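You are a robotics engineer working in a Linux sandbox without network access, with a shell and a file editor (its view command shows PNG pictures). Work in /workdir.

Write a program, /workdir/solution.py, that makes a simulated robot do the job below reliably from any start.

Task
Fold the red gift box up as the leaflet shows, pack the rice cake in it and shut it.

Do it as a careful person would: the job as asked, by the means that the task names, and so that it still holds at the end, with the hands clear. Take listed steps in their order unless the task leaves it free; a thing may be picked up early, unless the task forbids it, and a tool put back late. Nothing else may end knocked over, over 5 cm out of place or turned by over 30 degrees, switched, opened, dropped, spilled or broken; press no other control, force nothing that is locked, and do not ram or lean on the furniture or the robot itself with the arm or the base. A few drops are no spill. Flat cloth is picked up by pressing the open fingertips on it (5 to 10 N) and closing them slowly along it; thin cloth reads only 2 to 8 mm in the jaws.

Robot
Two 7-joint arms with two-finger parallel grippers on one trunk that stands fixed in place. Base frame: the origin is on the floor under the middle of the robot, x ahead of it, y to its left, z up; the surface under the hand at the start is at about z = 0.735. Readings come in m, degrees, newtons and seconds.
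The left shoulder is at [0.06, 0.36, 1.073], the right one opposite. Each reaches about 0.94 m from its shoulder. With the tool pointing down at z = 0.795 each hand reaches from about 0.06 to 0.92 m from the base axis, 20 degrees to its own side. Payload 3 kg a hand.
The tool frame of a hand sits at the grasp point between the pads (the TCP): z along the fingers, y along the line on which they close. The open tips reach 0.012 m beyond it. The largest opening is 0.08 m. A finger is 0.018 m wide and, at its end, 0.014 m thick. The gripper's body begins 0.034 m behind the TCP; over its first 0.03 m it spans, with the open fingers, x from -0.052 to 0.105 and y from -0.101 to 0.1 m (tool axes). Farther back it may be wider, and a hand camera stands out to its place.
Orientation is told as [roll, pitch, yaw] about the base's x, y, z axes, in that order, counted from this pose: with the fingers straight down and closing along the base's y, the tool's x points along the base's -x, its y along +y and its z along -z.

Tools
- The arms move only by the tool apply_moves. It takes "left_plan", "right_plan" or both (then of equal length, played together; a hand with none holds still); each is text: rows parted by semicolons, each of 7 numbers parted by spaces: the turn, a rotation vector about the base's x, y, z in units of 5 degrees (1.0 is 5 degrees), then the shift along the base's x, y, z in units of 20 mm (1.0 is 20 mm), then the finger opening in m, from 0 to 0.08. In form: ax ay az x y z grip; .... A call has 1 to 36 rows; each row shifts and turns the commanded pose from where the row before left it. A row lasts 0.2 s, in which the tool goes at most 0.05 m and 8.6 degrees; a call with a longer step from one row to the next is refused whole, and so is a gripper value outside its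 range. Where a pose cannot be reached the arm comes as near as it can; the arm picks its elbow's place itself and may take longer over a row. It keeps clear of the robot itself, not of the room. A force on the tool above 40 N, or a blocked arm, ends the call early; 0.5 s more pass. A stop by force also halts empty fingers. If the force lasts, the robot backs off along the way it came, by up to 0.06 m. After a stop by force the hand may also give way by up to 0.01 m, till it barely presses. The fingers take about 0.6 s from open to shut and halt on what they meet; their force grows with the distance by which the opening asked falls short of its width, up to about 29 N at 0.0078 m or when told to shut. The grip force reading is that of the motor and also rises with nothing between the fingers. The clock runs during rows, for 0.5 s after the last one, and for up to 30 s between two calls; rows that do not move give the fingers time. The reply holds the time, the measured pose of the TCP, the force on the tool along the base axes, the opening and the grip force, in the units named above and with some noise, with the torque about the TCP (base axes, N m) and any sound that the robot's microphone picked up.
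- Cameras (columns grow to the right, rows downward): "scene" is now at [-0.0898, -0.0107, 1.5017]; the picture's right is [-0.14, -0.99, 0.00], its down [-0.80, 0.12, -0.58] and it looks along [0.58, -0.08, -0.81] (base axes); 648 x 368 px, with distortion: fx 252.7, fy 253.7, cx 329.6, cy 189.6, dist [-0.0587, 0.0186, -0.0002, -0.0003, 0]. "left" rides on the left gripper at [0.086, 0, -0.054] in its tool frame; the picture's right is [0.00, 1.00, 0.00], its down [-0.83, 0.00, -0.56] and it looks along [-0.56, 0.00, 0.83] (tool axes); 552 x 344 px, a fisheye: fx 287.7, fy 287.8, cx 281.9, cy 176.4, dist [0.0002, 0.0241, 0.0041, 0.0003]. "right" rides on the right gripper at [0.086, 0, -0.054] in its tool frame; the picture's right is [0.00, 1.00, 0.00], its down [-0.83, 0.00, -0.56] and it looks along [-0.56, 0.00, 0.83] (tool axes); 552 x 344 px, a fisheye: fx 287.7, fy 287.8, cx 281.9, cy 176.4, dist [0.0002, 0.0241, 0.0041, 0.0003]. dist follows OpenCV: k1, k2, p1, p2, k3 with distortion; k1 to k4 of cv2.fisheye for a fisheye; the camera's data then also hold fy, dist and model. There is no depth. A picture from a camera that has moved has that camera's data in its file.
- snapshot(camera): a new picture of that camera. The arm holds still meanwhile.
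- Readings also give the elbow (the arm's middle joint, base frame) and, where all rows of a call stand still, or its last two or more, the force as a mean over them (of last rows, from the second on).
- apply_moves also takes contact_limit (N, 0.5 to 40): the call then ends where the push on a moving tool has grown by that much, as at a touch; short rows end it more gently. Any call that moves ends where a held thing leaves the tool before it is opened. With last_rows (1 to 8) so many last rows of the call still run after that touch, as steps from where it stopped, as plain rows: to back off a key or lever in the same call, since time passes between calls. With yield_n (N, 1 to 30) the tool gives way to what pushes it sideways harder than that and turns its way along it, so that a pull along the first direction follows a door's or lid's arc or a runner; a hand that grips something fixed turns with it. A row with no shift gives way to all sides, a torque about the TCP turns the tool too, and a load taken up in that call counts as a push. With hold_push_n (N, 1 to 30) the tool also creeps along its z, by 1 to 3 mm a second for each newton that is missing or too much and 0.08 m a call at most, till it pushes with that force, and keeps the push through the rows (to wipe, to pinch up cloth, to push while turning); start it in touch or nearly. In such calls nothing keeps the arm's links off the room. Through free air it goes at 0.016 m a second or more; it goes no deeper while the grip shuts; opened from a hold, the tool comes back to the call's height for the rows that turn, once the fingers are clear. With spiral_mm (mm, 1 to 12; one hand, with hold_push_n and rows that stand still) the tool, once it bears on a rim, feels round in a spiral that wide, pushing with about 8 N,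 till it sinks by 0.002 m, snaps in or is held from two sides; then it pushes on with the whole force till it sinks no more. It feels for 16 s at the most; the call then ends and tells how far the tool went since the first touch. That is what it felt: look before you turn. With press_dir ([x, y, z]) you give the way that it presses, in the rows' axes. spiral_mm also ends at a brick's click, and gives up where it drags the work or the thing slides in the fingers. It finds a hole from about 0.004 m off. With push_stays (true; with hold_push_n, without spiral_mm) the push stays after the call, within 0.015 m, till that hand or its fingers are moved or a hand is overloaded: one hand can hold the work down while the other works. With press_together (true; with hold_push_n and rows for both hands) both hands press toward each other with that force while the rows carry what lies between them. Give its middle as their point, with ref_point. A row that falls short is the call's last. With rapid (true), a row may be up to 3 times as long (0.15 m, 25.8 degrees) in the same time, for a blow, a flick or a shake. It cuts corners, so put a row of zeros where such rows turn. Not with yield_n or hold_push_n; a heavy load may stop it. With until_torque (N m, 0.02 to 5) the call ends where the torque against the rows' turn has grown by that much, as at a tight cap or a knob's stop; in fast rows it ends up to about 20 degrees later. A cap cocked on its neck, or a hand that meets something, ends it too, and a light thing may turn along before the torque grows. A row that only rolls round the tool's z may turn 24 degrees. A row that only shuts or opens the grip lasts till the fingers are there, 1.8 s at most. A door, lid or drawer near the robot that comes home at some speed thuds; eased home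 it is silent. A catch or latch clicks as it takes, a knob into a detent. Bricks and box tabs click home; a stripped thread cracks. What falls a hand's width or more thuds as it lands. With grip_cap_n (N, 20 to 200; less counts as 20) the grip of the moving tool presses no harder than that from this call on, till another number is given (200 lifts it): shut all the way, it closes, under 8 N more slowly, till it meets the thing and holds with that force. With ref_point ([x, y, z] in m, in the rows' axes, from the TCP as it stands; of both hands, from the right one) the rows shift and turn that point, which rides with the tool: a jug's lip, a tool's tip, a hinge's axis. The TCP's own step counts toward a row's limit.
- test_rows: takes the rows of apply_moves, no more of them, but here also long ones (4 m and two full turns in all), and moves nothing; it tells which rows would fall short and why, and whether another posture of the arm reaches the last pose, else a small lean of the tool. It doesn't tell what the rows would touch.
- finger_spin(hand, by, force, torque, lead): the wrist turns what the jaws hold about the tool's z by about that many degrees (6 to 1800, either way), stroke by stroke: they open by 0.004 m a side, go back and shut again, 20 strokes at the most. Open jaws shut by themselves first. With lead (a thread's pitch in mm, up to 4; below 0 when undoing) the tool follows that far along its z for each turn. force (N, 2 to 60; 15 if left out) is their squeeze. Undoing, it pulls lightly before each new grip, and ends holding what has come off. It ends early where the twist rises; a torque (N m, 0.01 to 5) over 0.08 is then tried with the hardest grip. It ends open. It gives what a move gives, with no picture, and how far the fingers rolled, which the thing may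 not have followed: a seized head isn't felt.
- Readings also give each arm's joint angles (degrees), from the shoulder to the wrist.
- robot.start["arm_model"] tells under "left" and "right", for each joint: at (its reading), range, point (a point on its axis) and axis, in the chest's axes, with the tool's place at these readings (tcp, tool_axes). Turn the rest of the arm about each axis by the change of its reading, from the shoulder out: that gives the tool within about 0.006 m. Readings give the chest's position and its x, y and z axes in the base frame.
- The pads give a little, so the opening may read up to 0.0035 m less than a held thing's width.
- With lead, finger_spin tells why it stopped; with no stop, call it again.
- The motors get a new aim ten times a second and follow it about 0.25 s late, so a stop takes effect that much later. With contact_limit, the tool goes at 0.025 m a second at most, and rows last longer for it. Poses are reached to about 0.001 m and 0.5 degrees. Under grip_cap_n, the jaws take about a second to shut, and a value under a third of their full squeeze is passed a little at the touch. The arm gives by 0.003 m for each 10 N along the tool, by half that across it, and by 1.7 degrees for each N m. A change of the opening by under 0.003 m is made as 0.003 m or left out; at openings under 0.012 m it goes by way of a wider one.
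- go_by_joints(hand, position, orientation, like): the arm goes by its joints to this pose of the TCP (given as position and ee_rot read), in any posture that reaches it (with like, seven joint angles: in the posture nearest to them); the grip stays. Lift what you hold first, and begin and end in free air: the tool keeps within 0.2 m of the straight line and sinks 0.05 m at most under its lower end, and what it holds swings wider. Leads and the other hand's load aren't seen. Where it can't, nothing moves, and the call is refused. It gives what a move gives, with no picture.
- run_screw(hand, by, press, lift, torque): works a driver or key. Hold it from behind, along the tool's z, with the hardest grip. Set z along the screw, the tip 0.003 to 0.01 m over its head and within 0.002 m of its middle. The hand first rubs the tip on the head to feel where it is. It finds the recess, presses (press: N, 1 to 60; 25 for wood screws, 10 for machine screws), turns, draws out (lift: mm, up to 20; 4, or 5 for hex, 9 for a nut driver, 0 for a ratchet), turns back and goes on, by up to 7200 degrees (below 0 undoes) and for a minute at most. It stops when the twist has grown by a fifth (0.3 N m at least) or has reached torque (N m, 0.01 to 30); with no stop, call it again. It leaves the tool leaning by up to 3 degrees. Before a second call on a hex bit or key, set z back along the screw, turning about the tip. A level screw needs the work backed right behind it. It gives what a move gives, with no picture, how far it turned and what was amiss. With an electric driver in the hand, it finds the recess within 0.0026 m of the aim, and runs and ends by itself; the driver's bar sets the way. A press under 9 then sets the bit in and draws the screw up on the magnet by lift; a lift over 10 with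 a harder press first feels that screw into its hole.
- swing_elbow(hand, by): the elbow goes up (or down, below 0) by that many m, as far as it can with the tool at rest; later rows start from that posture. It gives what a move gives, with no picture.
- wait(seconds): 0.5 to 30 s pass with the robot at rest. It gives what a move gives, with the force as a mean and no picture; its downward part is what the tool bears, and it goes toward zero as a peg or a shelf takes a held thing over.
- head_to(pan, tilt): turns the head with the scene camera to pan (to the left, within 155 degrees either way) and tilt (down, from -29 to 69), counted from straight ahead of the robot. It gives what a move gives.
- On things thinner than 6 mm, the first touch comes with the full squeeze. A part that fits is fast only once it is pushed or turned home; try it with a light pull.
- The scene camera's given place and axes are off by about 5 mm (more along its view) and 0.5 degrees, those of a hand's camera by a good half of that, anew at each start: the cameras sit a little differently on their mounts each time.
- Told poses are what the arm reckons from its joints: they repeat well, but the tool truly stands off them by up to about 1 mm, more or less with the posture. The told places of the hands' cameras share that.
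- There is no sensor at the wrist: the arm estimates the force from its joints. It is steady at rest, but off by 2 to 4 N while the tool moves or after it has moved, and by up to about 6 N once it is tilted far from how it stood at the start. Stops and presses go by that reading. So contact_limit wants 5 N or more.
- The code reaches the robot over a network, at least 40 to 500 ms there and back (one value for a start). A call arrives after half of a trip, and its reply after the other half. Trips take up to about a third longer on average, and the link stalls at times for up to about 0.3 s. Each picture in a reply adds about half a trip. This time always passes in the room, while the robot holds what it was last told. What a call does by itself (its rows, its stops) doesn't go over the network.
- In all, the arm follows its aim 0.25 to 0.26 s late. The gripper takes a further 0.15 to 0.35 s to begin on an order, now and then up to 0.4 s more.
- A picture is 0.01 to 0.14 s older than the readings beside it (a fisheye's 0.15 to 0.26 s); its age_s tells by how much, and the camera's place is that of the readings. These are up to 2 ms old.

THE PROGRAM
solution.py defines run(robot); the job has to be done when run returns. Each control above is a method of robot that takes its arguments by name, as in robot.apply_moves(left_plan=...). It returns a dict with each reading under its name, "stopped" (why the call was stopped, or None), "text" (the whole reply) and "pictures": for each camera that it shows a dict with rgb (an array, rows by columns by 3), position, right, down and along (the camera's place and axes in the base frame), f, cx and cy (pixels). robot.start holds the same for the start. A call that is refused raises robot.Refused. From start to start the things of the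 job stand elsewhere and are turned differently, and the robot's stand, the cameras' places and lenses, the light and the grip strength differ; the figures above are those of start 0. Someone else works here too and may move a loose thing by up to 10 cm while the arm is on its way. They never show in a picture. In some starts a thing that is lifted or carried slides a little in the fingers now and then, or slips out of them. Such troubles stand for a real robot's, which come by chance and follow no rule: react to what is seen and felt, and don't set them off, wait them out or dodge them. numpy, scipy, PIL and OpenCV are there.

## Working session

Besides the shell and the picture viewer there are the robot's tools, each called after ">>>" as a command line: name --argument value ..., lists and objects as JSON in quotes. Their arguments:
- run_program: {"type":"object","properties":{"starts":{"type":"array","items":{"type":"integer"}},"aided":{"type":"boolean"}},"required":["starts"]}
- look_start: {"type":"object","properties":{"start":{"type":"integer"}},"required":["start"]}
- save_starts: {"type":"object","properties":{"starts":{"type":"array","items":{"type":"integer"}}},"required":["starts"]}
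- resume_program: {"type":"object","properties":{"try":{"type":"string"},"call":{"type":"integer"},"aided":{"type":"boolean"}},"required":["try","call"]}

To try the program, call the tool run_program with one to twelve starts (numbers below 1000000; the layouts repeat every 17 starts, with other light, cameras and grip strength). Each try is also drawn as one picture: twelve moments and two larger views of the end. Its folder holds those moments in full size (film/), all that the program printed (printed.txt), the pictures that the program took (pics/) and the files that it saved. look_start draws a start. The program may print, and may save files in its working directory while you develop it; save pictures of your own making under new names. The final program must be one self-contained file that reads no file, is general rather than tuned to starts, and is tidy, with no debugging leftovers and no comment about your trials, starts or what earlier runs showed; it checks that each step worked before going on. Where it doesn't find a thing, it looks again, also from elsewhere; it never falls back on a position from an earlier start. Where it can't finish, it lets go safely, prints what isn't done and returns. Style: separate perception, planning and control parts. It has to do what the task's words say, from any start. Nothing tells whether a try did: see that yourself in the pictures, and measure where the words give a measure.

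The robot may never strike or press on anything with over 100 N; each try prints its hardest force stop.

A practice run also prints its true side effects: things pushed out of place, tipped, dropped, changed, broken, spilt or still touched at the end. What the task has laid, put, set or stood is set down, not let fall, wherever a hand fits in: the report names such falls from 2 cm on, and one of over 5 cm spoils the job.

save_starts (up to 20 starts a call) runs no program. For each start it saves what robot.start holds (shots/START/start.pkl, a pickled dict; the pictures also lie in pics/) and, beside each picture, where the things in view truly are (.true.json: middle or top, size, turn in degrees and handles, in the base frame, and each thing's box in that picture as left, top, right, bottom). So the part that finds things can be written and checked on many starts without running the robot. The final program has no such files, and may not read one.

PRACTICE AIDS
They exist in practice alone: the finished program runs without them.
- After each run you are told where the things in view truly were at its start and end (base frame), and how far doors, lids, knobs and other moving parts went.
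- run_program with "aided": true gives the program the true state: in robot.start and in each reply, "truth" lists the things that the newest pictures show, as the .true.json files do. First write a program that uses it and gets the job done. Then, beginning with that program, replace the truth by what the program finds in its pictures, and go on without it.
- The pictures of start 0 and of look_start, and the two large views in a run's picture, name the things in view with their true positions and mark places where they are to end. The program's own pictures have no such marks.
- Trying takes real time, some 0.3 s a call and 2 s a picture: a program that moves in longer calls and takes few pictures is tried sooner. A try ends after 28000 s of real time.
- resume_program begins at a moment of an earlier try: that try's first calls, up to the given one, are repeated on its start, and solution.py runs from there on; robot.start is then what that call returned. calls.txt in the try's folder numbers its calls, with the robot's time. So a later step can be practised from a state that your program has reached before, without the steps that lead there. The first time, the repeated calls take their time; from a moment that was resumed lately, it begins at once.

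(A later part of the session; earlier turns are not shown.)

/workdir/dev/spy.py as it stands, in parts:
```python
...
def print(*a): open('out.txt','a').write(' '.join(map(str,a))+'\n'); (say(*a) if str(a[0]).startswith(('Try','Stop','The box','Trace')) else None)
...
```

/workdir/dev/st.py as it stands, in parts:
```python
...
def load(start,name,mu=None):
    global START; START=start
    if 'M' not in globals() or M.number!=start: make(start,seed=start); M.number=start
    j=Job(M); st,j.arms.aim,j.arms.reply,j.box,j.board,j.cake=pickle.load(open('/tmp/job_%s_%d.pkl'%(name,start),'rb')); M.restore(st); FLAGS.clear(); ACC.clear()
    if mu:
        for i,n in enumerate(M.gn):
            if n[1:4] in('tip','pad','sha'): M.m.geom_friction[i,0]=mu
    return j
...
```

```bash
cd /workdir && grep -l finger_spin -r dev runs/*/solution.py 2>/dev/null | head; grep -l finger_spin runs/*/calls.txt 2>/dev/null | head; cat runs/079_start217/out.txt; cat dev/t9.sh; cat dev/g9.py 2>/dev/null; cat dev/g9a.py; ls dev
```

```text
runs/045_start14/solution.py
runs/045_start14/calls.txt
over t=20.0 l[-1.  -1.1  0.6] g80.0/0.2 r[ 1.6 -0.9  1.4] g80.0/0.2 (array([0., 0., 0.]), [0.142, 0.046, 0.041], -92.0, 0) 
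down t=23.4 l[-1.  -1.2  0. ] g80.0/0.0 r[ 0.9 -1.6  0.5] g80.0/0.1 (array([0., 0., 0.]), [0.142, 0.046, 0.041], -92.0, 0) 
v73 t=25.1 l[0.8 1.6 0.3] g79.8/0.0 r[ 1.2 -0.3  2.2] g80.0/0.0 (array([ 0., -1., -1.]), [0.142, 0.046, 0.041], -92.0, 0) 
v71 t=26.3 l[-1.8  1.4 -1.6] g79.8/0.0 r[ 0.7 -1.1  3.1] g79.8/0.0 (array([-1., -1., -1.]), [0.142, 0.046, 0.041], -92.0, 0) 
v70 t=27.5 l[-2.4  1.8  1.6] g79.6/0.0 r[ 0.8 -4.2  0.8] g79.6/0.1 (array([-1., -1., -1.]), [0.142, 0.046, 0.041], -92.0, 0) 
v69 t=28.6 l[1.4 3.5 0. ] g79.2/0.1 r[ 2.  -6.1  3.6] g79.4/0.1 (array([-1., -1., -1.]), [0.142, 0.046, 0.041], -91.0, 0) 
v68 t=29.8 l[0.7 5.6 1.6] g79.2/0.0 r[ 3.1 -5.3 -0.2] g79.4/0.2 (array([-1., -1., -1.]), [0.142, 0.046, 0.041], -91.0, 0) 
v67 t=31.0 l[-0.8  6.6  0. ] g79.0/0.1 r[ -0.5 -11.8  11.4] g79.0/0.1 (array([-2., -1., -1.]), [0.142, 0.046, 0.041], -91.0, 0) 
lift15 t=32.4 l[-0.4  1.6 -1.5] g79.8/0.1 r[ 2.7 -2.6 -0.6] g79.8/0.1 (array([-3., -2., 11.]), [0.142, 0.046, 0.041], -91.0, 1) 
lift70 t=34.0 l[-0.3  2.5 -1.5] g79.8/0.0 r[ 0.1 -2.5 -1.2] g79.8/0.1 (array([-4., -2., 62.]), [0.142, 0.046, 0.041], -91.0, 7) 
moved t=35.7 l[-0.1  1.7 -1.1] g79.8/0.1 r[ 0.6 -3.4 -0.6] g79.8/0.1 (array([-46., -62.,  54.]), [0.142, 0.046, 0.041], -101.0, 15) 
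back t=37.5 l[ 0.2 -2.5 -1. ] g80.0/0.0 r[-0.1  0.6  1.1] g80.0/0.1 (array([-51., -60.,   2.]), [0.142, 0.046, 0.041], -101.0, 3) 
low t=40.0 l[-0.6 -0.7  0.7] g80.0/0.0 r[ 3.9 -1.5  2. ] g80.0/0.0 (array([-51., -60.,   2.]), [0.142, 0.046, 0.041], -101.0, 3) 
open t=41.3 l[-0.3 -2.8 -0.1] g80.0/0.0 r[0.5 0.5 0.3] g80.0/0.1 (array([-51., -60.,   2.]), [0.142, 0.046, 0.041], -101.0, 3) 
up t=43.1 l[ 1.6 -0.1  0.4] g80.0/0.0 r[ 1.8 -1.   0. ] g80.0/0.1 (array([-51., -60.,   2.]), [0.142, 0.046, 0.041], -101.0, 3) 
t () { ( echo "ORDER='''$1'''"; cat dev/g9.py ) > solution.py; }
import numpy as np,cv2,pickle
from scipy.spatial.transform import Rotation
def run(robot):
    LOG=[]; S=dict(robot.start)
    def rec(tag,r):
        S.update({k:v for k,v in r.items() if k!='pictures'})
        p=r.get('pictures',{}).get('left')
        LOG.append(dict(tag=tag,t=r.get('time_s'),gap=r.get('left_finger_gap'),F=r.get('left_grip_force'),stop=r.get('stopped'),text=r.get('text'),
                        force=r.get('left_force'),pos=r.get('left_position'),truth=[(q.get('name'),q) for q in r.get('truth',[]) if 'cake' in str(q.get('name'))] if isinstance(r.get('truth'),list) else None,
                        im=None if p is None else p['rgb'][290:344].copy(),age=None if p is None else p.get('age_s')))
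        return r
    Y=Rotation.from_euler('xyz',S['left_ee_rot'],degrees=True).apply([0,1,0]); X=np.cross(Y,[0,0,-1])
    def row(g,y=0,z=0,yaw=0,x=0): return '0 0 %g %g %g %g %g'%(yaw/5,*((Y*y+X*x)/20+[0,0,z/20]),g/1000)
    def go(*rs,**k):
        return rec('go '+','.join(x.split()[-1] if isinstance(x,str) else str(x) for x in rs),robot.apply_moves(left_plan=';'.join(x if isinstance(x,str) else row(x) for x in rs),**k))
    def wait(s=0.5): return rec('wait',robot.wait(seconds=s))
    def watch(n=14):
        for i in range(n): rec('snap',robot.snapshot(camera='left'))
        return wait()
    try: exec(ORDER,{**globals(),**locals()})
    finally: pickle.dump(LOG,open('log.pkl','wb'))
    go(72)
import sys,pickle,glob,numpy as np,cv2
from scipy import ndimage
d=sorted(glob.glob('runs/%s*'%sys.argv[1]))[-1] if len(sys.argv)>1 else sorted(glob.glob('runs/*'))[-1]
L=pickle.load(open(d+'/log.pkl','rb'))
calls=[l.split() for l in open(d+'/calls.txt')]
n0=len(calls)-len(L)-1
def grey(im):
    im=cv2.GaussianBlur(np.float32(im),(0,0),0.8); return np.clip(im.min(2)-0.8*(im.max(2)-im.min(2)),0,None)[12:54]
REF=grey([e for e in L if e['tag']=='snap'][-1]['im'])
def blob(G,lo,hi):
    c=G[:,lo:hi].sum(0); c=np.clip(c-0.3*c.max(),0,None); return int(lo+(c*np.arange(len(c))).sum()/c.sum())
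X=[blob(REF,90,260),blob(REF,300,440)]
def width(im):
    G=grey(im); sh=[]
    for x,(a,b) in zip(X,((-15,45),(-45,15))):
        q=cv2.matchTemplate(G[:,x+a-60:x+b+60],REF[:,x+a:x+b],cv2.TM_CCOEFF_NORMED)[0]; k=q[1:-1].argmax()+1
        sh.append(k+(q[k+1]-q[k-1])/(4*q[k]-2*q[k+1]-2*q[k-1]))
    return sh[1]-sh[0]
refs=np.array([(L[i]['gap']*1000,width(L[i-1]['im'])) for i in range(1,len(L)) if L[i]['tag']=='wait' and L[i-1]['tag']=='snap'])
K=float(__import__("os").environ.get("K",2.83))
off=np.median(refs[:,0]-refs[:,1]/K)
if '-v' in sys.argv: print(refs,refs[:,0]-refs[:,1]/K)
t0=0;out=''
for i,e in enumerate(L):
    t=e['t'] if e['t'] is not None else float(calls[n0+i][1])
    if e['tag'].startswith('go'):
        t0=float(calls[n0+i-1][1]); first=1
        out+='\n%s (+%.2f) %.1f/%.1f%s :'%(e['tag'],t-t0,e['gap']*1000,e['F'],' STOP' if e['stop'] else '')
    elif e['tag']=='snap':
        tt=t-t0-(e['age'] or 0.2)
        out+=(' @%.1f'%tt if first or i%5==0 else '')+' %.1f'%(width(e['im'])/K+off); first=0
    else: out+=' [%.1f: %.1f/%.1f]'%(t-t0,e['gap']*1000,e['F'])
print(out)
a.png
a_control_old2.py
a_control_old3.py
a_control_old4.py
b.png
b.sh
build.py
c_plan_old.py
c_plan_old2.py
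c_plan_old3.py
c_plan_old4.py
c_plan_old5.py
data.py
e10.py
e11.py
e12.py
e13.py
e14.py
e15.py
e2.py
e3.py
e4.py
e5.py
e6.py
e7.py
e8.py
e9.py
ed.py
g1.py
g2.py
g3.py
g4.py
g5.py
g6.py
g7.py
g8.py
g9.py
g9a.py
go.py
h1.py
job.py
k1.py
k2.py
kin.py
kin2.py
kinrobot.py
l7.py
lg.py
lg2.py
lg3.py
lib.py
log.jsonl
lt.py
m1.png
m2.png
model.py
mont.py
o1.py
o1.txt
o2.py
o2.txt
off.py
p1.py
p2.py
p_esc.py
p_lid.py
pic.py
probe.py
q1.py
q2.py
r1.py
r10.py
r11.py
r12.py
r13.py
r2.py
r3.py
r4.py
r5.py
r6.py
r7.py
r8.py
r9.py
reach.py
real.py
rect.py
replay.py
s1.py
spy.py
src_bak1
src_bak2
src_bak3
src_bak4
src_bak5
st.py
sw1.py
sync.py
t.sh
t1.py
t2.py
t3.py
t4.py
t9.sh
v1.py
v2.py
v3.py
v4.py
v5.py
v6.py
v7.py
v8.py
v9.py
w1.py
w2.py
w3.py
w4.py
w5.py
w6.py
wrap.py
x.py
x1.py
x10.py
x11.py
x12.py
x2.py
x3.py
x4.py
x5.py
x6.py
x7.py
x8.py
x9.py
y.py
z.png
zone.py
```

```bash
cd /workdir && cat runs/045_start14/solution.py | tail -30; cat runs/045_start14/printed.txt | cut -c1-400 | tail -30; tail -12 runs/045_start14/calls.txt | cut -c1-200; ls runs/045_start14
```

```text
def run(robot):
    out=[]
    def rd(r): out.append('%.1f/%.1f%s@%.1f z%.4f yaw%.0f'%(r['left_finger_gap']*1000,r['left_grip_force'],'!' if r['stopped'] else '',r['time_s'],r['left_position'][2],r['left_ee_rot'][2]))
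    def go(g,t=0,**k): return robot.apply_moves(left_plan='0 0 0 0 0 0 %g'%(g/1000),**k)
    for by in (-30,-100):
        go(60); r=robot.finger_spin(hand='left',by=by,force=7,lead=-1); rd(r); out.append(str([l for l in r['text'].split('\n') if not l.startswith(('left_','right_','chest','head','time','left j','right j'))])); rd(robot.wait(seconds=0.6)); rd(robot.wait(seconds=1.5)); out.append('|')
    go(72); print('X',' '.join(out))
X 45.2/0.0@21.5 z0.7718 yaw-131 ['fingers rolled: -30.0', 'strokes: 1'] 45.2/0.1@22.8 z0.7718 yaw-131 45.2/0.2@24.9 z0.7718 yaw-131 | 39.0/0.0@36.1 z0.7734 yaw-31 ['fingers rolled: -100.0', 'strokes: 2'] 39.0/0.1@37.4 z0.7733 yaw-31 39.0/0.0@39.6 z0.7733 yaw-31 |
2 7.8 s go_by_joints
3 12.5 s apply_moves
4 13.8 s apply_moves
5 15.2 s apply_moves
6 21.5 s finger_spin
7 22.8 s wait
8 24.9 s wait
9 26.2 s apply_moves
10 36.1 s finger_spin
11 37.4 s wait
12 39.6 s wait
13 41.1 s apply_moves
calls.txt
film
film.png
printed.txt
solution.py
```

```bash
cd /workdir && export OMP_NUM_THREADS=1; python3 dev/g9a.py 077 | cut -c1-420; echo; python3 dev/g9a.py 078 | cut -c1-420; ls runs | sed -n '1,400p' | grep -E '^0(3[7-9]|4[0-9]|5[0-9]|6[0-4])' | tr '\n' ' '
```

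```text
go 0.05 (+1.20) 50.0/0.1 : @1.0 50.0 50.0 50.0 50.0 @1.6 50.0 50.0 50.0 50.0 50.0 @2.1 50.0 [3.4: 50.0/0.0]
go 0.048 (+1.30) 47.0/0.0 : @1.1 47.1 47.1 @1.3 47.1 47.1 47.1 47.1 47.1 @1.9 47.1 47.1 47.1 47.1 47.1 [3.6: 47.0/0.0]
go 72 (+1.20) 72.0/0.0 :
go 0.0342 (+1.10) 35.1/10.0 : @1.0 35.6 35.1 @1.2 34.9 34.8 34.4 33.9 33.6 @1.7 33.9 34.6 31.8 29.6 28.5 @2.2 33.7 33.7 33.9 34.2 34.3 @2.7 34.4 34.3 34.3 34.2 34.2 @3.1 34.2 34.2 34.2 34.2 [4.7: 34.2/1.5]


go 0.037 (+1.50) 38.1/3.8 : @1.4 38.9 38.9 38.9 38.9 @1.8 38.9 38.9 38.9 38.9 38.9 @2.3 38.9 38.9 38.9 38.9 38.9 @2.9 38.9 38.9 [4.2: 38.1/4.5]
go 0.072 (+1.20) 72.2/0.1 :
go 0.0355 (+1.20) 37.0/6.2 : @1.1 37.3 37.3 37.4 37.4 37.4 @1.6 37.4 37.4 37.4 37.4 37.4 @2.1 37.4 37.4 37.4 37.4 37.4 @2.6 37.4 [3.9: 37.0/6.1]
go 0.072 (+1.20) 71.8/0.1 :
go 0.0342 (+1.20) 36.3/8.0 : @1.1 36.5 @1.2 36.4 36.4 36.4 36.4 36.4 @1.6 36.1 35.9 35.8 35.8 35.8 @2.1 35.8 35.8 35.8 35.8 35.8 [3.8: 35.5/8.8]
go 0.072 (+1.20) 71.8/0.1 :
go 0.033 (+1.90) 34.0/9.5 : @1.8 34.0 34.0 @2.0 34.0 34.0 34.0 34.0 34.0 @2.4 34.0 34.0 34.0 34.0 34.0 @3.2 34.0 34.0 34.0 34.0 [4.7: 34.0/9.3]
go 0.072 (+1.60) 72.2/0.2 :
go 0.032 (+1.60) 27.4/18.0 STOP : @1.4 26.4 25.9 25.4 @1.7 25.2 29.6 31.0 31.1 31.5 @2.2 31.9 32.1 32.1 31.9 31.9 @2.7 31.9 31.8 31.8 [4.2: 32.6/2.6]
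go 0.072 (+1.20) 72.5/0.1 :
go 0.031 (+1.30) 31.4/3.0 : @1.2 30.7 30.6 30.6 30.6 @1.6 30.6 30.6 30.6 30.6 30.6 @2.1 30.6 30.6 30.6 30.6 30.6 @2.8 30.6 30.6 [4.2: 31.4/2.3]
go 0.072 (+1.30) 71.4/0.1 :
go 0.029 (+1.40) 25.2/22.3 STOP : @1.2 24.0 23.2 22.7 22.3 27.2 @1.7 27.3 27.6 28.1 28.3 28.3 @2.2 28.3 28.2 28.2 28.2 28.1 @2.6 28.1 [3.9: 29.2/3.0]
go 0.072 (+1.70) 71.8/0.1 :
037_start0 037_start14 037_start4 038_start14 039_start14 040_start14 041_start10 041_start14 041_start31 041_start4 041_start48 042_start14 043_start14 044_start14 045_start14 046_start102 046_start103 046_start105 046_start106 046_start107 046_start109 046_start110 046_start112 046_start114 046_start116 046_start117 046_start118 047_start103 047_start116 047_start14 047_start31 048_start14 049_start14 050_start14 051_start116 052_start116 053_start204 053_start206 053_start207 053_start209 053_start210 053_start211 053_start213 053_start214 053_start215 053_start217 053_start218 053_start219 054_start105 054_start116 054_start14 054_start209 054_start210 054_start211 054_start214 054_start217 054_start219 055_start219 056_start219 057_start219 058_start116 058_start214 058_start219 059_start210 060_start210 061_start219 062_start219 063_start219 064_start219 
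```

```bash
cd /workdir && for r in runs/03[8-9]_* runs/04[0-4]_* runs/04[7-9]_* runs/05[0-2]_*; do echo "== $r: $(grep -m1 -E '^ORDER' $r/solution.py | cut -c1-200)"; grep -v '^$' $r/printed.txt | tail -3 | cut -c1-600; done
```

```text
== runs/038_start14: 
X (72, 34.2, 200) 33.6/9.8! 33.6/9.9 33.6/10.2 | 28.9/16.9! 34.2/2.2 34.2/2.0 | 33.4/2.1! 33.6/2.0 33.6/1.9 | 34.4/0.0! 34.8/1.6 34.8/0.5 | 33.1/2.7! 33.1/2.3 33.1/2.4 | 33.4/2.4! 33.4/2.0 33.3/1.5 |
== runs/039_start14: 
X 31.4/33.2 32.3/9.8 32.1/1.5 (72, 32, 200)| 31.2/2.9! 31.2/3.1 31.2/3.1 (72, 32, 200)| 26.8/18.0! 32.3/2.7 32.3/2.2 (72, 32, 200)| 32.5/2.2! 32.5/1.4 32.5/1.8 (72, 33, 200)| 26.8/14.1! 33.1/1.6 33.1/1.0 (72, 33, 200)|
== runs/040_start14: 
X 34.8/9.8 35.0/2.4 34.8/1.9 (60, 34.5, 20)| 28.7/15.0! 33.8/0.9 34.4/1.2 (60, 34.5, 20)|
== runs/041_start10: 
X 39.4/2.6[-3,5,t0] 39.4/3.1[-4,10,t16] 39.3/2.5[-3,12,t14] | 38.1/1.9![-2,5,t0] 38.1/1.6[-3,11,t15] 37.1/0.6[-2,25,t0] | 35.6/4.4[-3,5,t0] 35.6/4.1[-3,6,t0] |
== runs/041_start14: 
X 38.8/3.0[-3,5,t0] 39.0/3.2[-4,9,t15] 38.8/3.2[-3,11,t14] | 35.9/7.9![-3,5,t1] 35.9/8.0[-4,5,t1] 35.9/7.8[-4,5,t1] | 34.4/2.0![-2,5,t1] 34.4/2.2[-2,13,t12] |
== runs/041_start31: 
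X 39.1/5.1[-4,5,t0] 39.1/4.2[-4,8,t16] 38.0/0.1![-11,29,t0] | 38.3/5.0[-3,1,t1] 38.3/5.2[-3,3,t10] 38.3/4.9[-3,3,t10] | 36.5/9.0[-3,5,t1] 36.5/9.1[-4,5,t1] |
== runs/041_start4: 
X 38.9/3.7[-3,5,t0] 38.9/3.3[-3,11,t16] 38.1/0.0![83,35,t0] | 38.1/4.3[-3,5,t0] 38.1/4.1[-3,7,t9] 38.1/4.0[-3,7,t9] | 35.9/7.9[-3,5,t0] 35.9/8.0[-3,5,t0] |
== runs/041_start48: 
X 38.9/3.5[-3,4,t0] 38.9/3.3[-3,9,t16] 38.9/4.1[-4,9,t16] | 38.1/4.4[-3,5,t0] 38.1/4.7[-3,9,t14] 38.1/3.7[-3,10,t16] | 36.1/7.8[-4,5,t0] 36.1/8.2[-3,6,t0] |
== runs/042_start14: 
X 30.6/14.4! 36.9/2.1 36.9/1.4 (72, 36.7, 200)| 35.7/2.1! 35.7/2.2 35.7/2.2 (72, 36.7, 200)| 35.2/2.6! 35.0/3.0 35.0/2.2 (66, 36.7, 200)| 35.3/2.7! 35.3/2.4 35.3/2.5 (60, 36.7, 200)| 36.7/1.6! 36.7/1.3 36.7/1.7 (72, 36.7, 200)| 36.1/1.8 36.1/1.8 36.1/2.0 (66, 36, 200)| 30.2/14.9! 36.1/0.8 36.1/1.6 (72, 36, 200)|
== runs/043_start14: 
X 35.9/7.9 35.3/8.7 35.3/9.1 | 33.8/9.9! 33.8/9.3 33.8/9.7 | 35.3/5.5 35.2/6.0 35.2/5.4 |
== runs/044_start14: 
X 80.0/0.1@16.8 34.4/8.3!@18.9 34.4/8.1@20.2 | 80.0/0.1@23.2 35.0/6.0@24.9 35.0/6.6@26.2 | 79.6/0.0@29.3 35.2/2.1!@31.6 35.3/11.4@32.9 | 80.0/0.1@36.1 33.4/3.2@37.6 33.3/2.9@38.9 | 80.0/0.1@41.9 34.0/3.6!@43.5 33.8/2.2@44.9 | 80.0/0.1@48.1 33.4/2.9!@49.6 33.3/2.2@50.9 | 80.0/0.1@53.9 34.6/2.2!@56.2 34.6/1.6@57.5 |
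== runs/047_start103: 
== runs/047_start116: 
== runs/047_start14: 
== runs/047_start31: 
== runs/048_start14: ORDER='80 mov 54 ramp2 35.5'.split()
X | 80 33.4/10.6!@20.6 33.4/10.7@21.7 33.4/10.1@23.4 | mov 33.6/8.6!@27.1 33.6/8.9@28.3 33.6/8.9@30.0 | 54 35.0/2.5!@33.3 31.7/3.7@34.5 34.4/2.2@36.2
== runs/049_start14: ORDER='''[('air',[72,(72,6)],dn(46)),('air',[72],[46]),('38.4',[72,(72,6)],dn(38.4)),('ramp',[(72,6)],dn(62,52,43,38.6,34.2)),('mov',[72,(72,6)],dn(34.2))]'''
X | air 72.0/0.0@18.7 46.0/0.1@20.1 46.0 46.0 46.0 46.0 46.0 46.0/0.1@22.7 | air 72.0/0.0@24.2 46.0/0.0@25.7 46.0 46.0 46.0 46.0 46.0 46.0/0.0@28.4 | 38.4 72.0/0.0@30.2 36.9/2.3!@31.5 36.9 37.7 37.6 37.6 37.6 37.6/4.9@34.0 | ramp 71.6/0.2@35.7 35.5/9.6@37.4 35.4 35.3 35.3 35.3 35.3 35.3/9.2@40.0 | mov 72.4/0.1@42.2 34.8/11.5@43.6 34.8 32.2 29.0 34.2 34.5 34.4/1.3@46.5
== runs/050_start14: ORDER='''[('ramp',U,dn(62,52,43,38.6,34.2))]*3+[('slow',U,dn(60,48,44.5,41,37.6,34.2))]*2+[('two',U,dn(58,44,34.2))]*2'''
X | ramp 35.5/9.3@20.4 35.5/8.9@21.6 35.5/9.2@23.3 | ramp 35.7/8.4@26.9 35.7/8.4@28.1 35.7/8.3@29.7 | ramp 35.5/10.2@33.7 35.3/9.0@34.9 35.3/8.5@36.6 | slow 35.0/1.7!@41.4 28.1/14.6@42.6 34.6/0.1@44.3
== runs/051_start116: ORDER='''[('ramp',U,dn(62,52,43,38.6,34.2))]*3+[('slow',U,dn(60,48,44.5,41,37.6,34.2))]*2+[('two',U,dn(58,44,34.2))]*2'''
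X | ramp 34.6/9.5@21.0 34.8/3.1@22.4 34.6/2.2@24.3
== runs/052_start116: ORDER='''[('back',[48,(48,6)],dn(31,34.2,34.2))]*3+[('44',[72,45],[34.2])]*2'''
X | back 35.5/5.9@21.5 35.0/4.7@22.9 35.0/4.4@24.8 | back 32.8/24.5@28.4 34.7/3.0@29.8 34.7/2.4@31.7
```

```bash
cd /workdir && for r in runs/05[3-9]_* runs/06[0-4]_*; do echo "== $r: $(grep -m1 -E '^ORDER' $r/solution.py | cut -c1-260)"; grep -v '^$' $r/printed.txt | tail -2 | cut -c1-500; done
```

```text
== runs/053_start204: 
The box is folded, packed and shut.
== runs/053_start206: 
The box is folded, packed and shut.
== runs/053_start207: 
Trying to ease the back crease: a hand fell short.
Stopped: could not ease the back crease. Not done: front and back wall, ears and outer walls, inner walls, opening the lid, packing the rice cake, lid wings and tuck flap, shutting the lid.
== runs/053_start209: 
The box is folded, packed and shut.
== runs/053_start210: 
The box is folded, packed and shut.
== runs/053_start211: 
The box is folded, packed and shut.
== runs/053_start213: 
The box is folded, packed and shut.
== runs/053_start214: 
Trying to pick the rice cake up: it has not worked yet.
Stopped: could not pick the rice cake up. Not done: finding the things, front and back wall, ears and outer walls, inner walls, opening the lid, packing the rice cake, lid wings and tuck flap, shutting the lid.
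== runs/053_start215: 
The box is folded, packed and shut.
== runs/053_start217: 
The box is folded, packed and shut.
== runs/053_start218: 
The box is folded, packed and shut.
== runs/053_start219: 
Trying to pick the rice cake up: it has not worked yet.
Stopped: could not pick the rice cake up. Not done: packing the rice cake, lid wings and tuck flap, shutting the lid.
== runs/054_start105: 
== runs/054_start116: 
== runs/054_start14: 
== runs/054_start209: 
== runs/054_start210: 
== runs/054_start211: 
== runs/054_start214: 
== runs/054_start217: 
== runs/054_start219: 
== runs/055_start219: ORDER="[([g],[34.2]) for g in (65.5,68,62.5,77,75,80,58,56,53,50,47)]"
X | [65.5]>[34.2] 29.1/15.9! 30.3/18.9 | [68]>[34.2] 34.5/3.1 34.3/2.3
== runs/056_start219: ORDER='''for s in (1,-1,1,-1):
X | off 34.7/10.2 34.5/2.5 34.3/2.4
== runs/057_start219: ORDER='''for g in (42,41,40,39.3,38.6,38,37.3,36.6,36,35):
X | 42 40.6/3.1! 40.5/3.0 40.5/2.8 | 41 41.1/2.3 41.1/2.0 41.1/2.2 | 40 38.9/3.5! 39.3/4.0 39.3/4.0 | 39.3 33.7/13.9! 38.9/1.8 38.8/1.2 | 38.6 32.6/13.0! 38.6/1.6 38.8/0.9 | 38 38.2/1.9 38.2/1.0 38.2/1.8 | 37.3 31.8/14.6! 36.9/2.1 36.7/1.6
== runs/058_start116: 
X | 42 35.5/10.2! 41.8/27.3 42.1/1.6 | 41 34.7/10.3! 35.9/13.1 41.3/1.9 | 40.5 34.2/10.6! 40.7/1.2 39.8/4.9 | 40 39.2/2.7! 39.1/1.8 39.1/1.6 | 34.2 29.8/15.1! 34.7/1.8 34.7/2.2 | 34.2 32.6/3.8! 32.5/3.9 32.5/4.1
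== runs/058_start214: 
X | 42 41.3/2.2! 41.3/1.9 41.3/1.6 | 41 34.3/12.7! 40.9/1.1 40.9/0.5 | 40.5 39.5/1.7! 39.5/1.8 39.5/1.6 | 40 39.9/1.3! 40.3/2.1 39.9/1.5 | 34.2 33.9/9.6! 33.9/9.3 33.9/8.9 | 34.2 33.9/9.7! 33.9/9.4 33.9/9.3
== runs/058_start219: 
X | 42 41.5/2.1! 41.5/2.1 41.5/1.7 | 41 41.1/2.0 41.1/1.7 41.1/1.9 | 40.5 41.0/2.2 40.8/2.9 40.8/2.3 | 40 34.2/13.4! 39.4/1.9 40.3/1.3 | 34.2 29.4/16.6! 34.3/2.5 34.5/2.1 | 34.2 33.7/2.8! 33.7/3.1 33.7/3.1
== runs/059_start210: ORDER='''for g in (42,41,40.5,40,39.3,38.6,38,37.3,36.6,36,35):
X | 42 36.0/8.7! 42.4/0.5 42.4/2.0 | 41 39.6/3.0! 39.6/2.9 39.6/2.9 | 40.5 39.6/2.5! 39.6/3.0 39.6/2.3 | 40 40.8/2.5 40.4/1.9 40.4/2.0 | 39.3 38.0/4.2! 38.0/4.4 38.0/4.4 | 38.6 38.0/4.5! 38.0/4.8 37.6/4.5 | 38 39.2/3.5 39.2/3.6 39.2/3.4 | 37.3 36.4/6.9! 36.4/7.3 36.4/7.5 | 36.6 37.2/4.9 37.2/5.0 37.2/4.8 | 36 35.2/21.1 37.2/2.5 36.0/3.0 | 35 31.2/14.6! 35.2/2.2 35.2/0.5
== runs/060_start210: ORDER='''for g in (42,41.5,41,42,40.5,41,34.2,34.2):
34.2 35.6/10.5 dt1.3 36.2 35.9 35.7 35.6 35.5 35.5 35.4 35.5 35.7 35.8 35.9 36.0 36.0 36.0 (1.3s) 36.0/6.8 
34.2 35.6/7.9 dt1.4 36.2 35.8 35.6 35.5 35.5 35.5 35.5 35.5 35.5 35.6 35.8 35.9 36.0 36.0 (1.2s) 36.0/6.3
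== runs/061_start219: ORDER='''for g in (45,45,44,47,47,50,50):
X | 45 31.5/22.4! 34.8/5.6 35.0/1.6
== runs/062_start219: ORDER='''for g in (31,31,31):
X | 31 29.6/3.1! 31.5/2.7 31.5/2.9 31.5/2.4
== runs/063_start219: ORDER='''for d in (0.1,0.1,0.6,0.6):
X | 0.1 34.8/0.8! stopped in row 4 (left hand): 
== runs/064_start219: ORDER='''def f(r): rd(r); out.append("F%.0f"%r["left_force"][2])
X 34.0/0.0 F-1 34.2/0.2 F1 34.2/0.7 F4 34.2/0.5 F3 34.3/1.4 F5 34.3/1.7 F12 34.3/1.2 F14 34.3/1.0 F19 34.2/0.3 F22 | 34.2/0.4 F21 34.2/0.5 F21 34.0/0.0 F-0 34.0/0.1 F-0 [([0.509, 0.113, 0.761], 2)]
```

```bash
cd /workdir && ls runs/079_start217 runs/079_start217/pics | head -60; grep -n "def cake_hull" -A14 src/b_perception.py; grep -n "CAKE" src/b_perception.py | head -20; python3 - <<'E'
import json,glob
for f in sorted(glob.glob('shots/*/*scene*.true.json')+glob.glob('shots/*/pics/*scene*.true.json'))[:40]:
    d=json.load(open(f))
    ts=d if isinstance(d,list) else d.get('things',d)
    for t in ts:
        if isinstance(t,dict) and t.get('name')=='rice cake': print(f.split('/')[1],{k:v for k,v in t.items() if k not in('name','box')})
E
```

```text
runs/079_start217:
calls.txt
film
film.png
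out.txt
printed.txt
solution.py
400:def cake_hull(cake, margin=0):
401-    return CAKE_HULL * (1 + 2 * margin / CAKE_SIZE) @ (turn("z", cake.yaw) @ turn("y", cake.pitch)).T + cake.centre
402-
403-
404-def resting_height(board, place, yaw):
405-    """A cake whose middle is off the board lies on the table, or leans on the board's edge."""
406-    line = board.from_base(Frame((*place, 0), yaw).to_base([(along, 0, 0) for along in range(-60, 61, 10)]))
407-    off_board = (np.abs(line[:, :2]) > BOARD_HALF).any(1).mean()
408-    return TABLE_TOP + CAKE_SIZE[2] / 2 + (BOARD / max(1, 2 * off_board) if off_board < 1 else 0)
409-
410-
411-def fit_cake(cake, views):
412-    """The pose nearby whose silhouettes hold the most green and the least else.
413-
414-    Also gives by how many square mm the green prevails within them, less the green that is left around them.
11:CAKE_SIZE = np.array([142.0, 43.0, 41.0])
12:CAKE_GRIP_HEIGHT = 6  # the jaws take the cake this far above its middle
395:CAKE_HULL = np.array([(along, girth * np.cos(angle), girth * np.sin(angle))
397:                      for angle in np.arange(16) * np.pi / 8]) * CAKE_SIZE / 2
401:    return CAKE_HULL * (1 + 2 * margin / CAKE_SIZE) @ (turn("z", cake.yaw) @ turn("y", cake.pitch)).T + cake.centre
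408:    return TABLE_TOP + CAKE_SIZE[2] / 2 + (BOARD / max(1, 2 * off_board) if off_board < 1 else 0)
432:    frame = Frame((*near[:2], TABLE_TOP + (BOARD + CAKE_SIZE[2]) / 2), 0)
455:    return fit_cake(Cake(jaws.point + CAKE_GRIP_HEIGHT * jaws.axes[:, 2], yaw, 0), views)[0]
0 {'centre': [0.488, 0.082, 0.765], 'size': [0.142, 0.046, 0.041], 'yaw': -3.0, 'tilt': 0, 'foot_top_z': [0.744, 0.785]}
1 {'centre': [0.563, 0.227, 0.761], 'size': [0.142, 0.046, 0.041], 'yaw': 50.0, 'tilt': 6, 'foot_top_z': [0.733, 0.788]}
10 {'centre': [0.511, 0.109, 0.765], 'size': [0.142, 0.046, 0.041], 'yaw': -166.0, 'tilt': 0, 'foot_top_z': [0.744, 0.785]}
11 {'centre': [0.598, 0.118, 0.765], 'size': [0.142, 0.046, 0.041], 'yaw': 64.0, 'tilt': 0, 'foot_top_z': [0.744, 0.785]}
12 {'centre': [0.479, 0.181, 0.756], 'size': [0.142, 0.046, 0.041], 'yaw': -2.0, 'tilt': 0, 'foot_top_z': [0.735, 0.776]}
13 {'centre': [0.524, 0.124, 0.765], 'size': [0.142, 0.046, 0.041], 'yaw': -92.0, 'tilt': 0, 'foot_top_z': [0.744, 0.785]}
14 {'centre': [0.549, 0.181, 0.765], 'size': [0.142, 0.046, 0.041], 'yaw': -161.0, 'tilt': 0, 'foot_top_z': [0.744, 0.785]}
15 {'centre': [0.507, 0.112, 0.765], 'size': [0.142, 0.046, 0.041], 'yaw': 130.0, 'tilt': 0, 'foot_top_z': [0.744, 0.785]}
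16 {'centre': [0.621, 0.244, 0.761], 'size': [0.142, 0.046, 0.041], 'yaw': -33.0, 'tilt': 7, 'foot_top_z': [0.733, 0.789]}
2 {'centre': [0.546, 0.253, 0.765], 'size': [0.142, 0.046, 0.041], 'yaw': -139.0, 'tilt': 0, 'foot_top_z': [0.744, 0.785]}
3 {'centre': [0.55, 0.029, 0.765], 'size': [0.142, 0.046, 0.041], 'yaw': -34.0, 'tilt': 0, 'foot_top_z': [0.744, 0.785]}
4 {'centre': [0.486, 0.136, 0.765], 'size': [0.142, 0.046, 0.041], 'yaw': -11.0, 'tilt': 0, 'foot_top_z': [0.744, 0.785]}
5 {'centre': [0.605, 0.141, 0.765], 'size': [0.142, 0.046, 0.041], 'yaw': 11.0, 'tilt': 0, 'foot_top_z': [0.744, 0.785]}
6 {'centre': [0.545, 0.095, 0.765], 'size': [0.142, 0.046, 0.041], 'yaw': 59.0, 'tilt': 0, 'foot_top_z': [0.744, 0.785]}
7 {'centre': [0.569, 0.121, 0.765], 'size': [0.142, 0.046, 0.041], 'yaw': 51.0, 'tilt': 0, 'foot_top_z': [0.744, 0.785]}
8 {'centre': [0.484, 0.213, 0.756], 'size': [0.142, 0.046, 0.041], 'yaw': 18.0, 'tilt': 0, 'foot_top_z': [0.735, 0.776]}
9 {'centre': [0.556, 0.11, 0.765], 'size': [0.142, 0.046, 0.041], 'yaw': 127.0, 'tilt': 0, 'foot_top_z': [0.744, 0.785]}ls: cannot access 'runs/079_start217/pics': No such file or directory
```

```bash
cd /workdir && sed -n 393,398p src/b_perception.py; ls runs/079_start217/film; ls runs/077_start217 runs/077_start217/pics 2>/dev/null | head -20; ls runs/076_start408 runs/076_start408/pics | head -30; ls runs/054_start217 runs/054_start217/pics | head -30
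```

```text
CAKE_HULL = np.array([(along, girth * np.cos(angle), girth * np.sin(angle))
                      for along, girth in ((-1, 0.7), (-0.9, 1), (0.9, 1), (1, 0.7))
                      for angle in np.arange(16) * np.pi / 8]) * CAKE_SIZE / 2

00_0s.png
01_9s.png
02_9s.png
03_15s.png
04_20s.png
05_25s.png
06_25s.png
07_31s.png
08_38s.png
09_43s.png
10_43s.png
11_43s.png
runs/077_start217:
calls.txt
film
film.png
log.pkl
pics
printed.txt
solution.py

runs/077_start217/pics:
008_left.json
008_left.png
009_left.json
009_left.png
010_left.json
010_left.png
011_left.json
011_left.png
012_left.json
012_left.png
runs/076_start408:
calls.txt
film
film.png
pics
printed.txt
solution.py

runs/076_start408/pics:
000_left.json
000_left.png
000_right.json
000_right.png
000_scene.json
000_scene.png
004_scene.json
004_scene.png
005_left.json
005_left.png
006_right.json
006_right.png
010_scene.json
010_scene.png
011_left.json
011_left.png
012_right.json
012_right.png
014_scene.json
014_scene.png
015_left.json
runs/054_start217:
calls.txt
film
film.png
out.txt
pics
printed.txt
solution.py

runs/054_start217/pics:
000_left.json
000_left.png
000_right.json
000_right.png
000_scene.json
000_scene.png
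008_left.json
008_left.png
009_left.json
009_left.png
010_left.json
010_left.png
011_left.json
011_left.png
013_left.json
013_left.png
```

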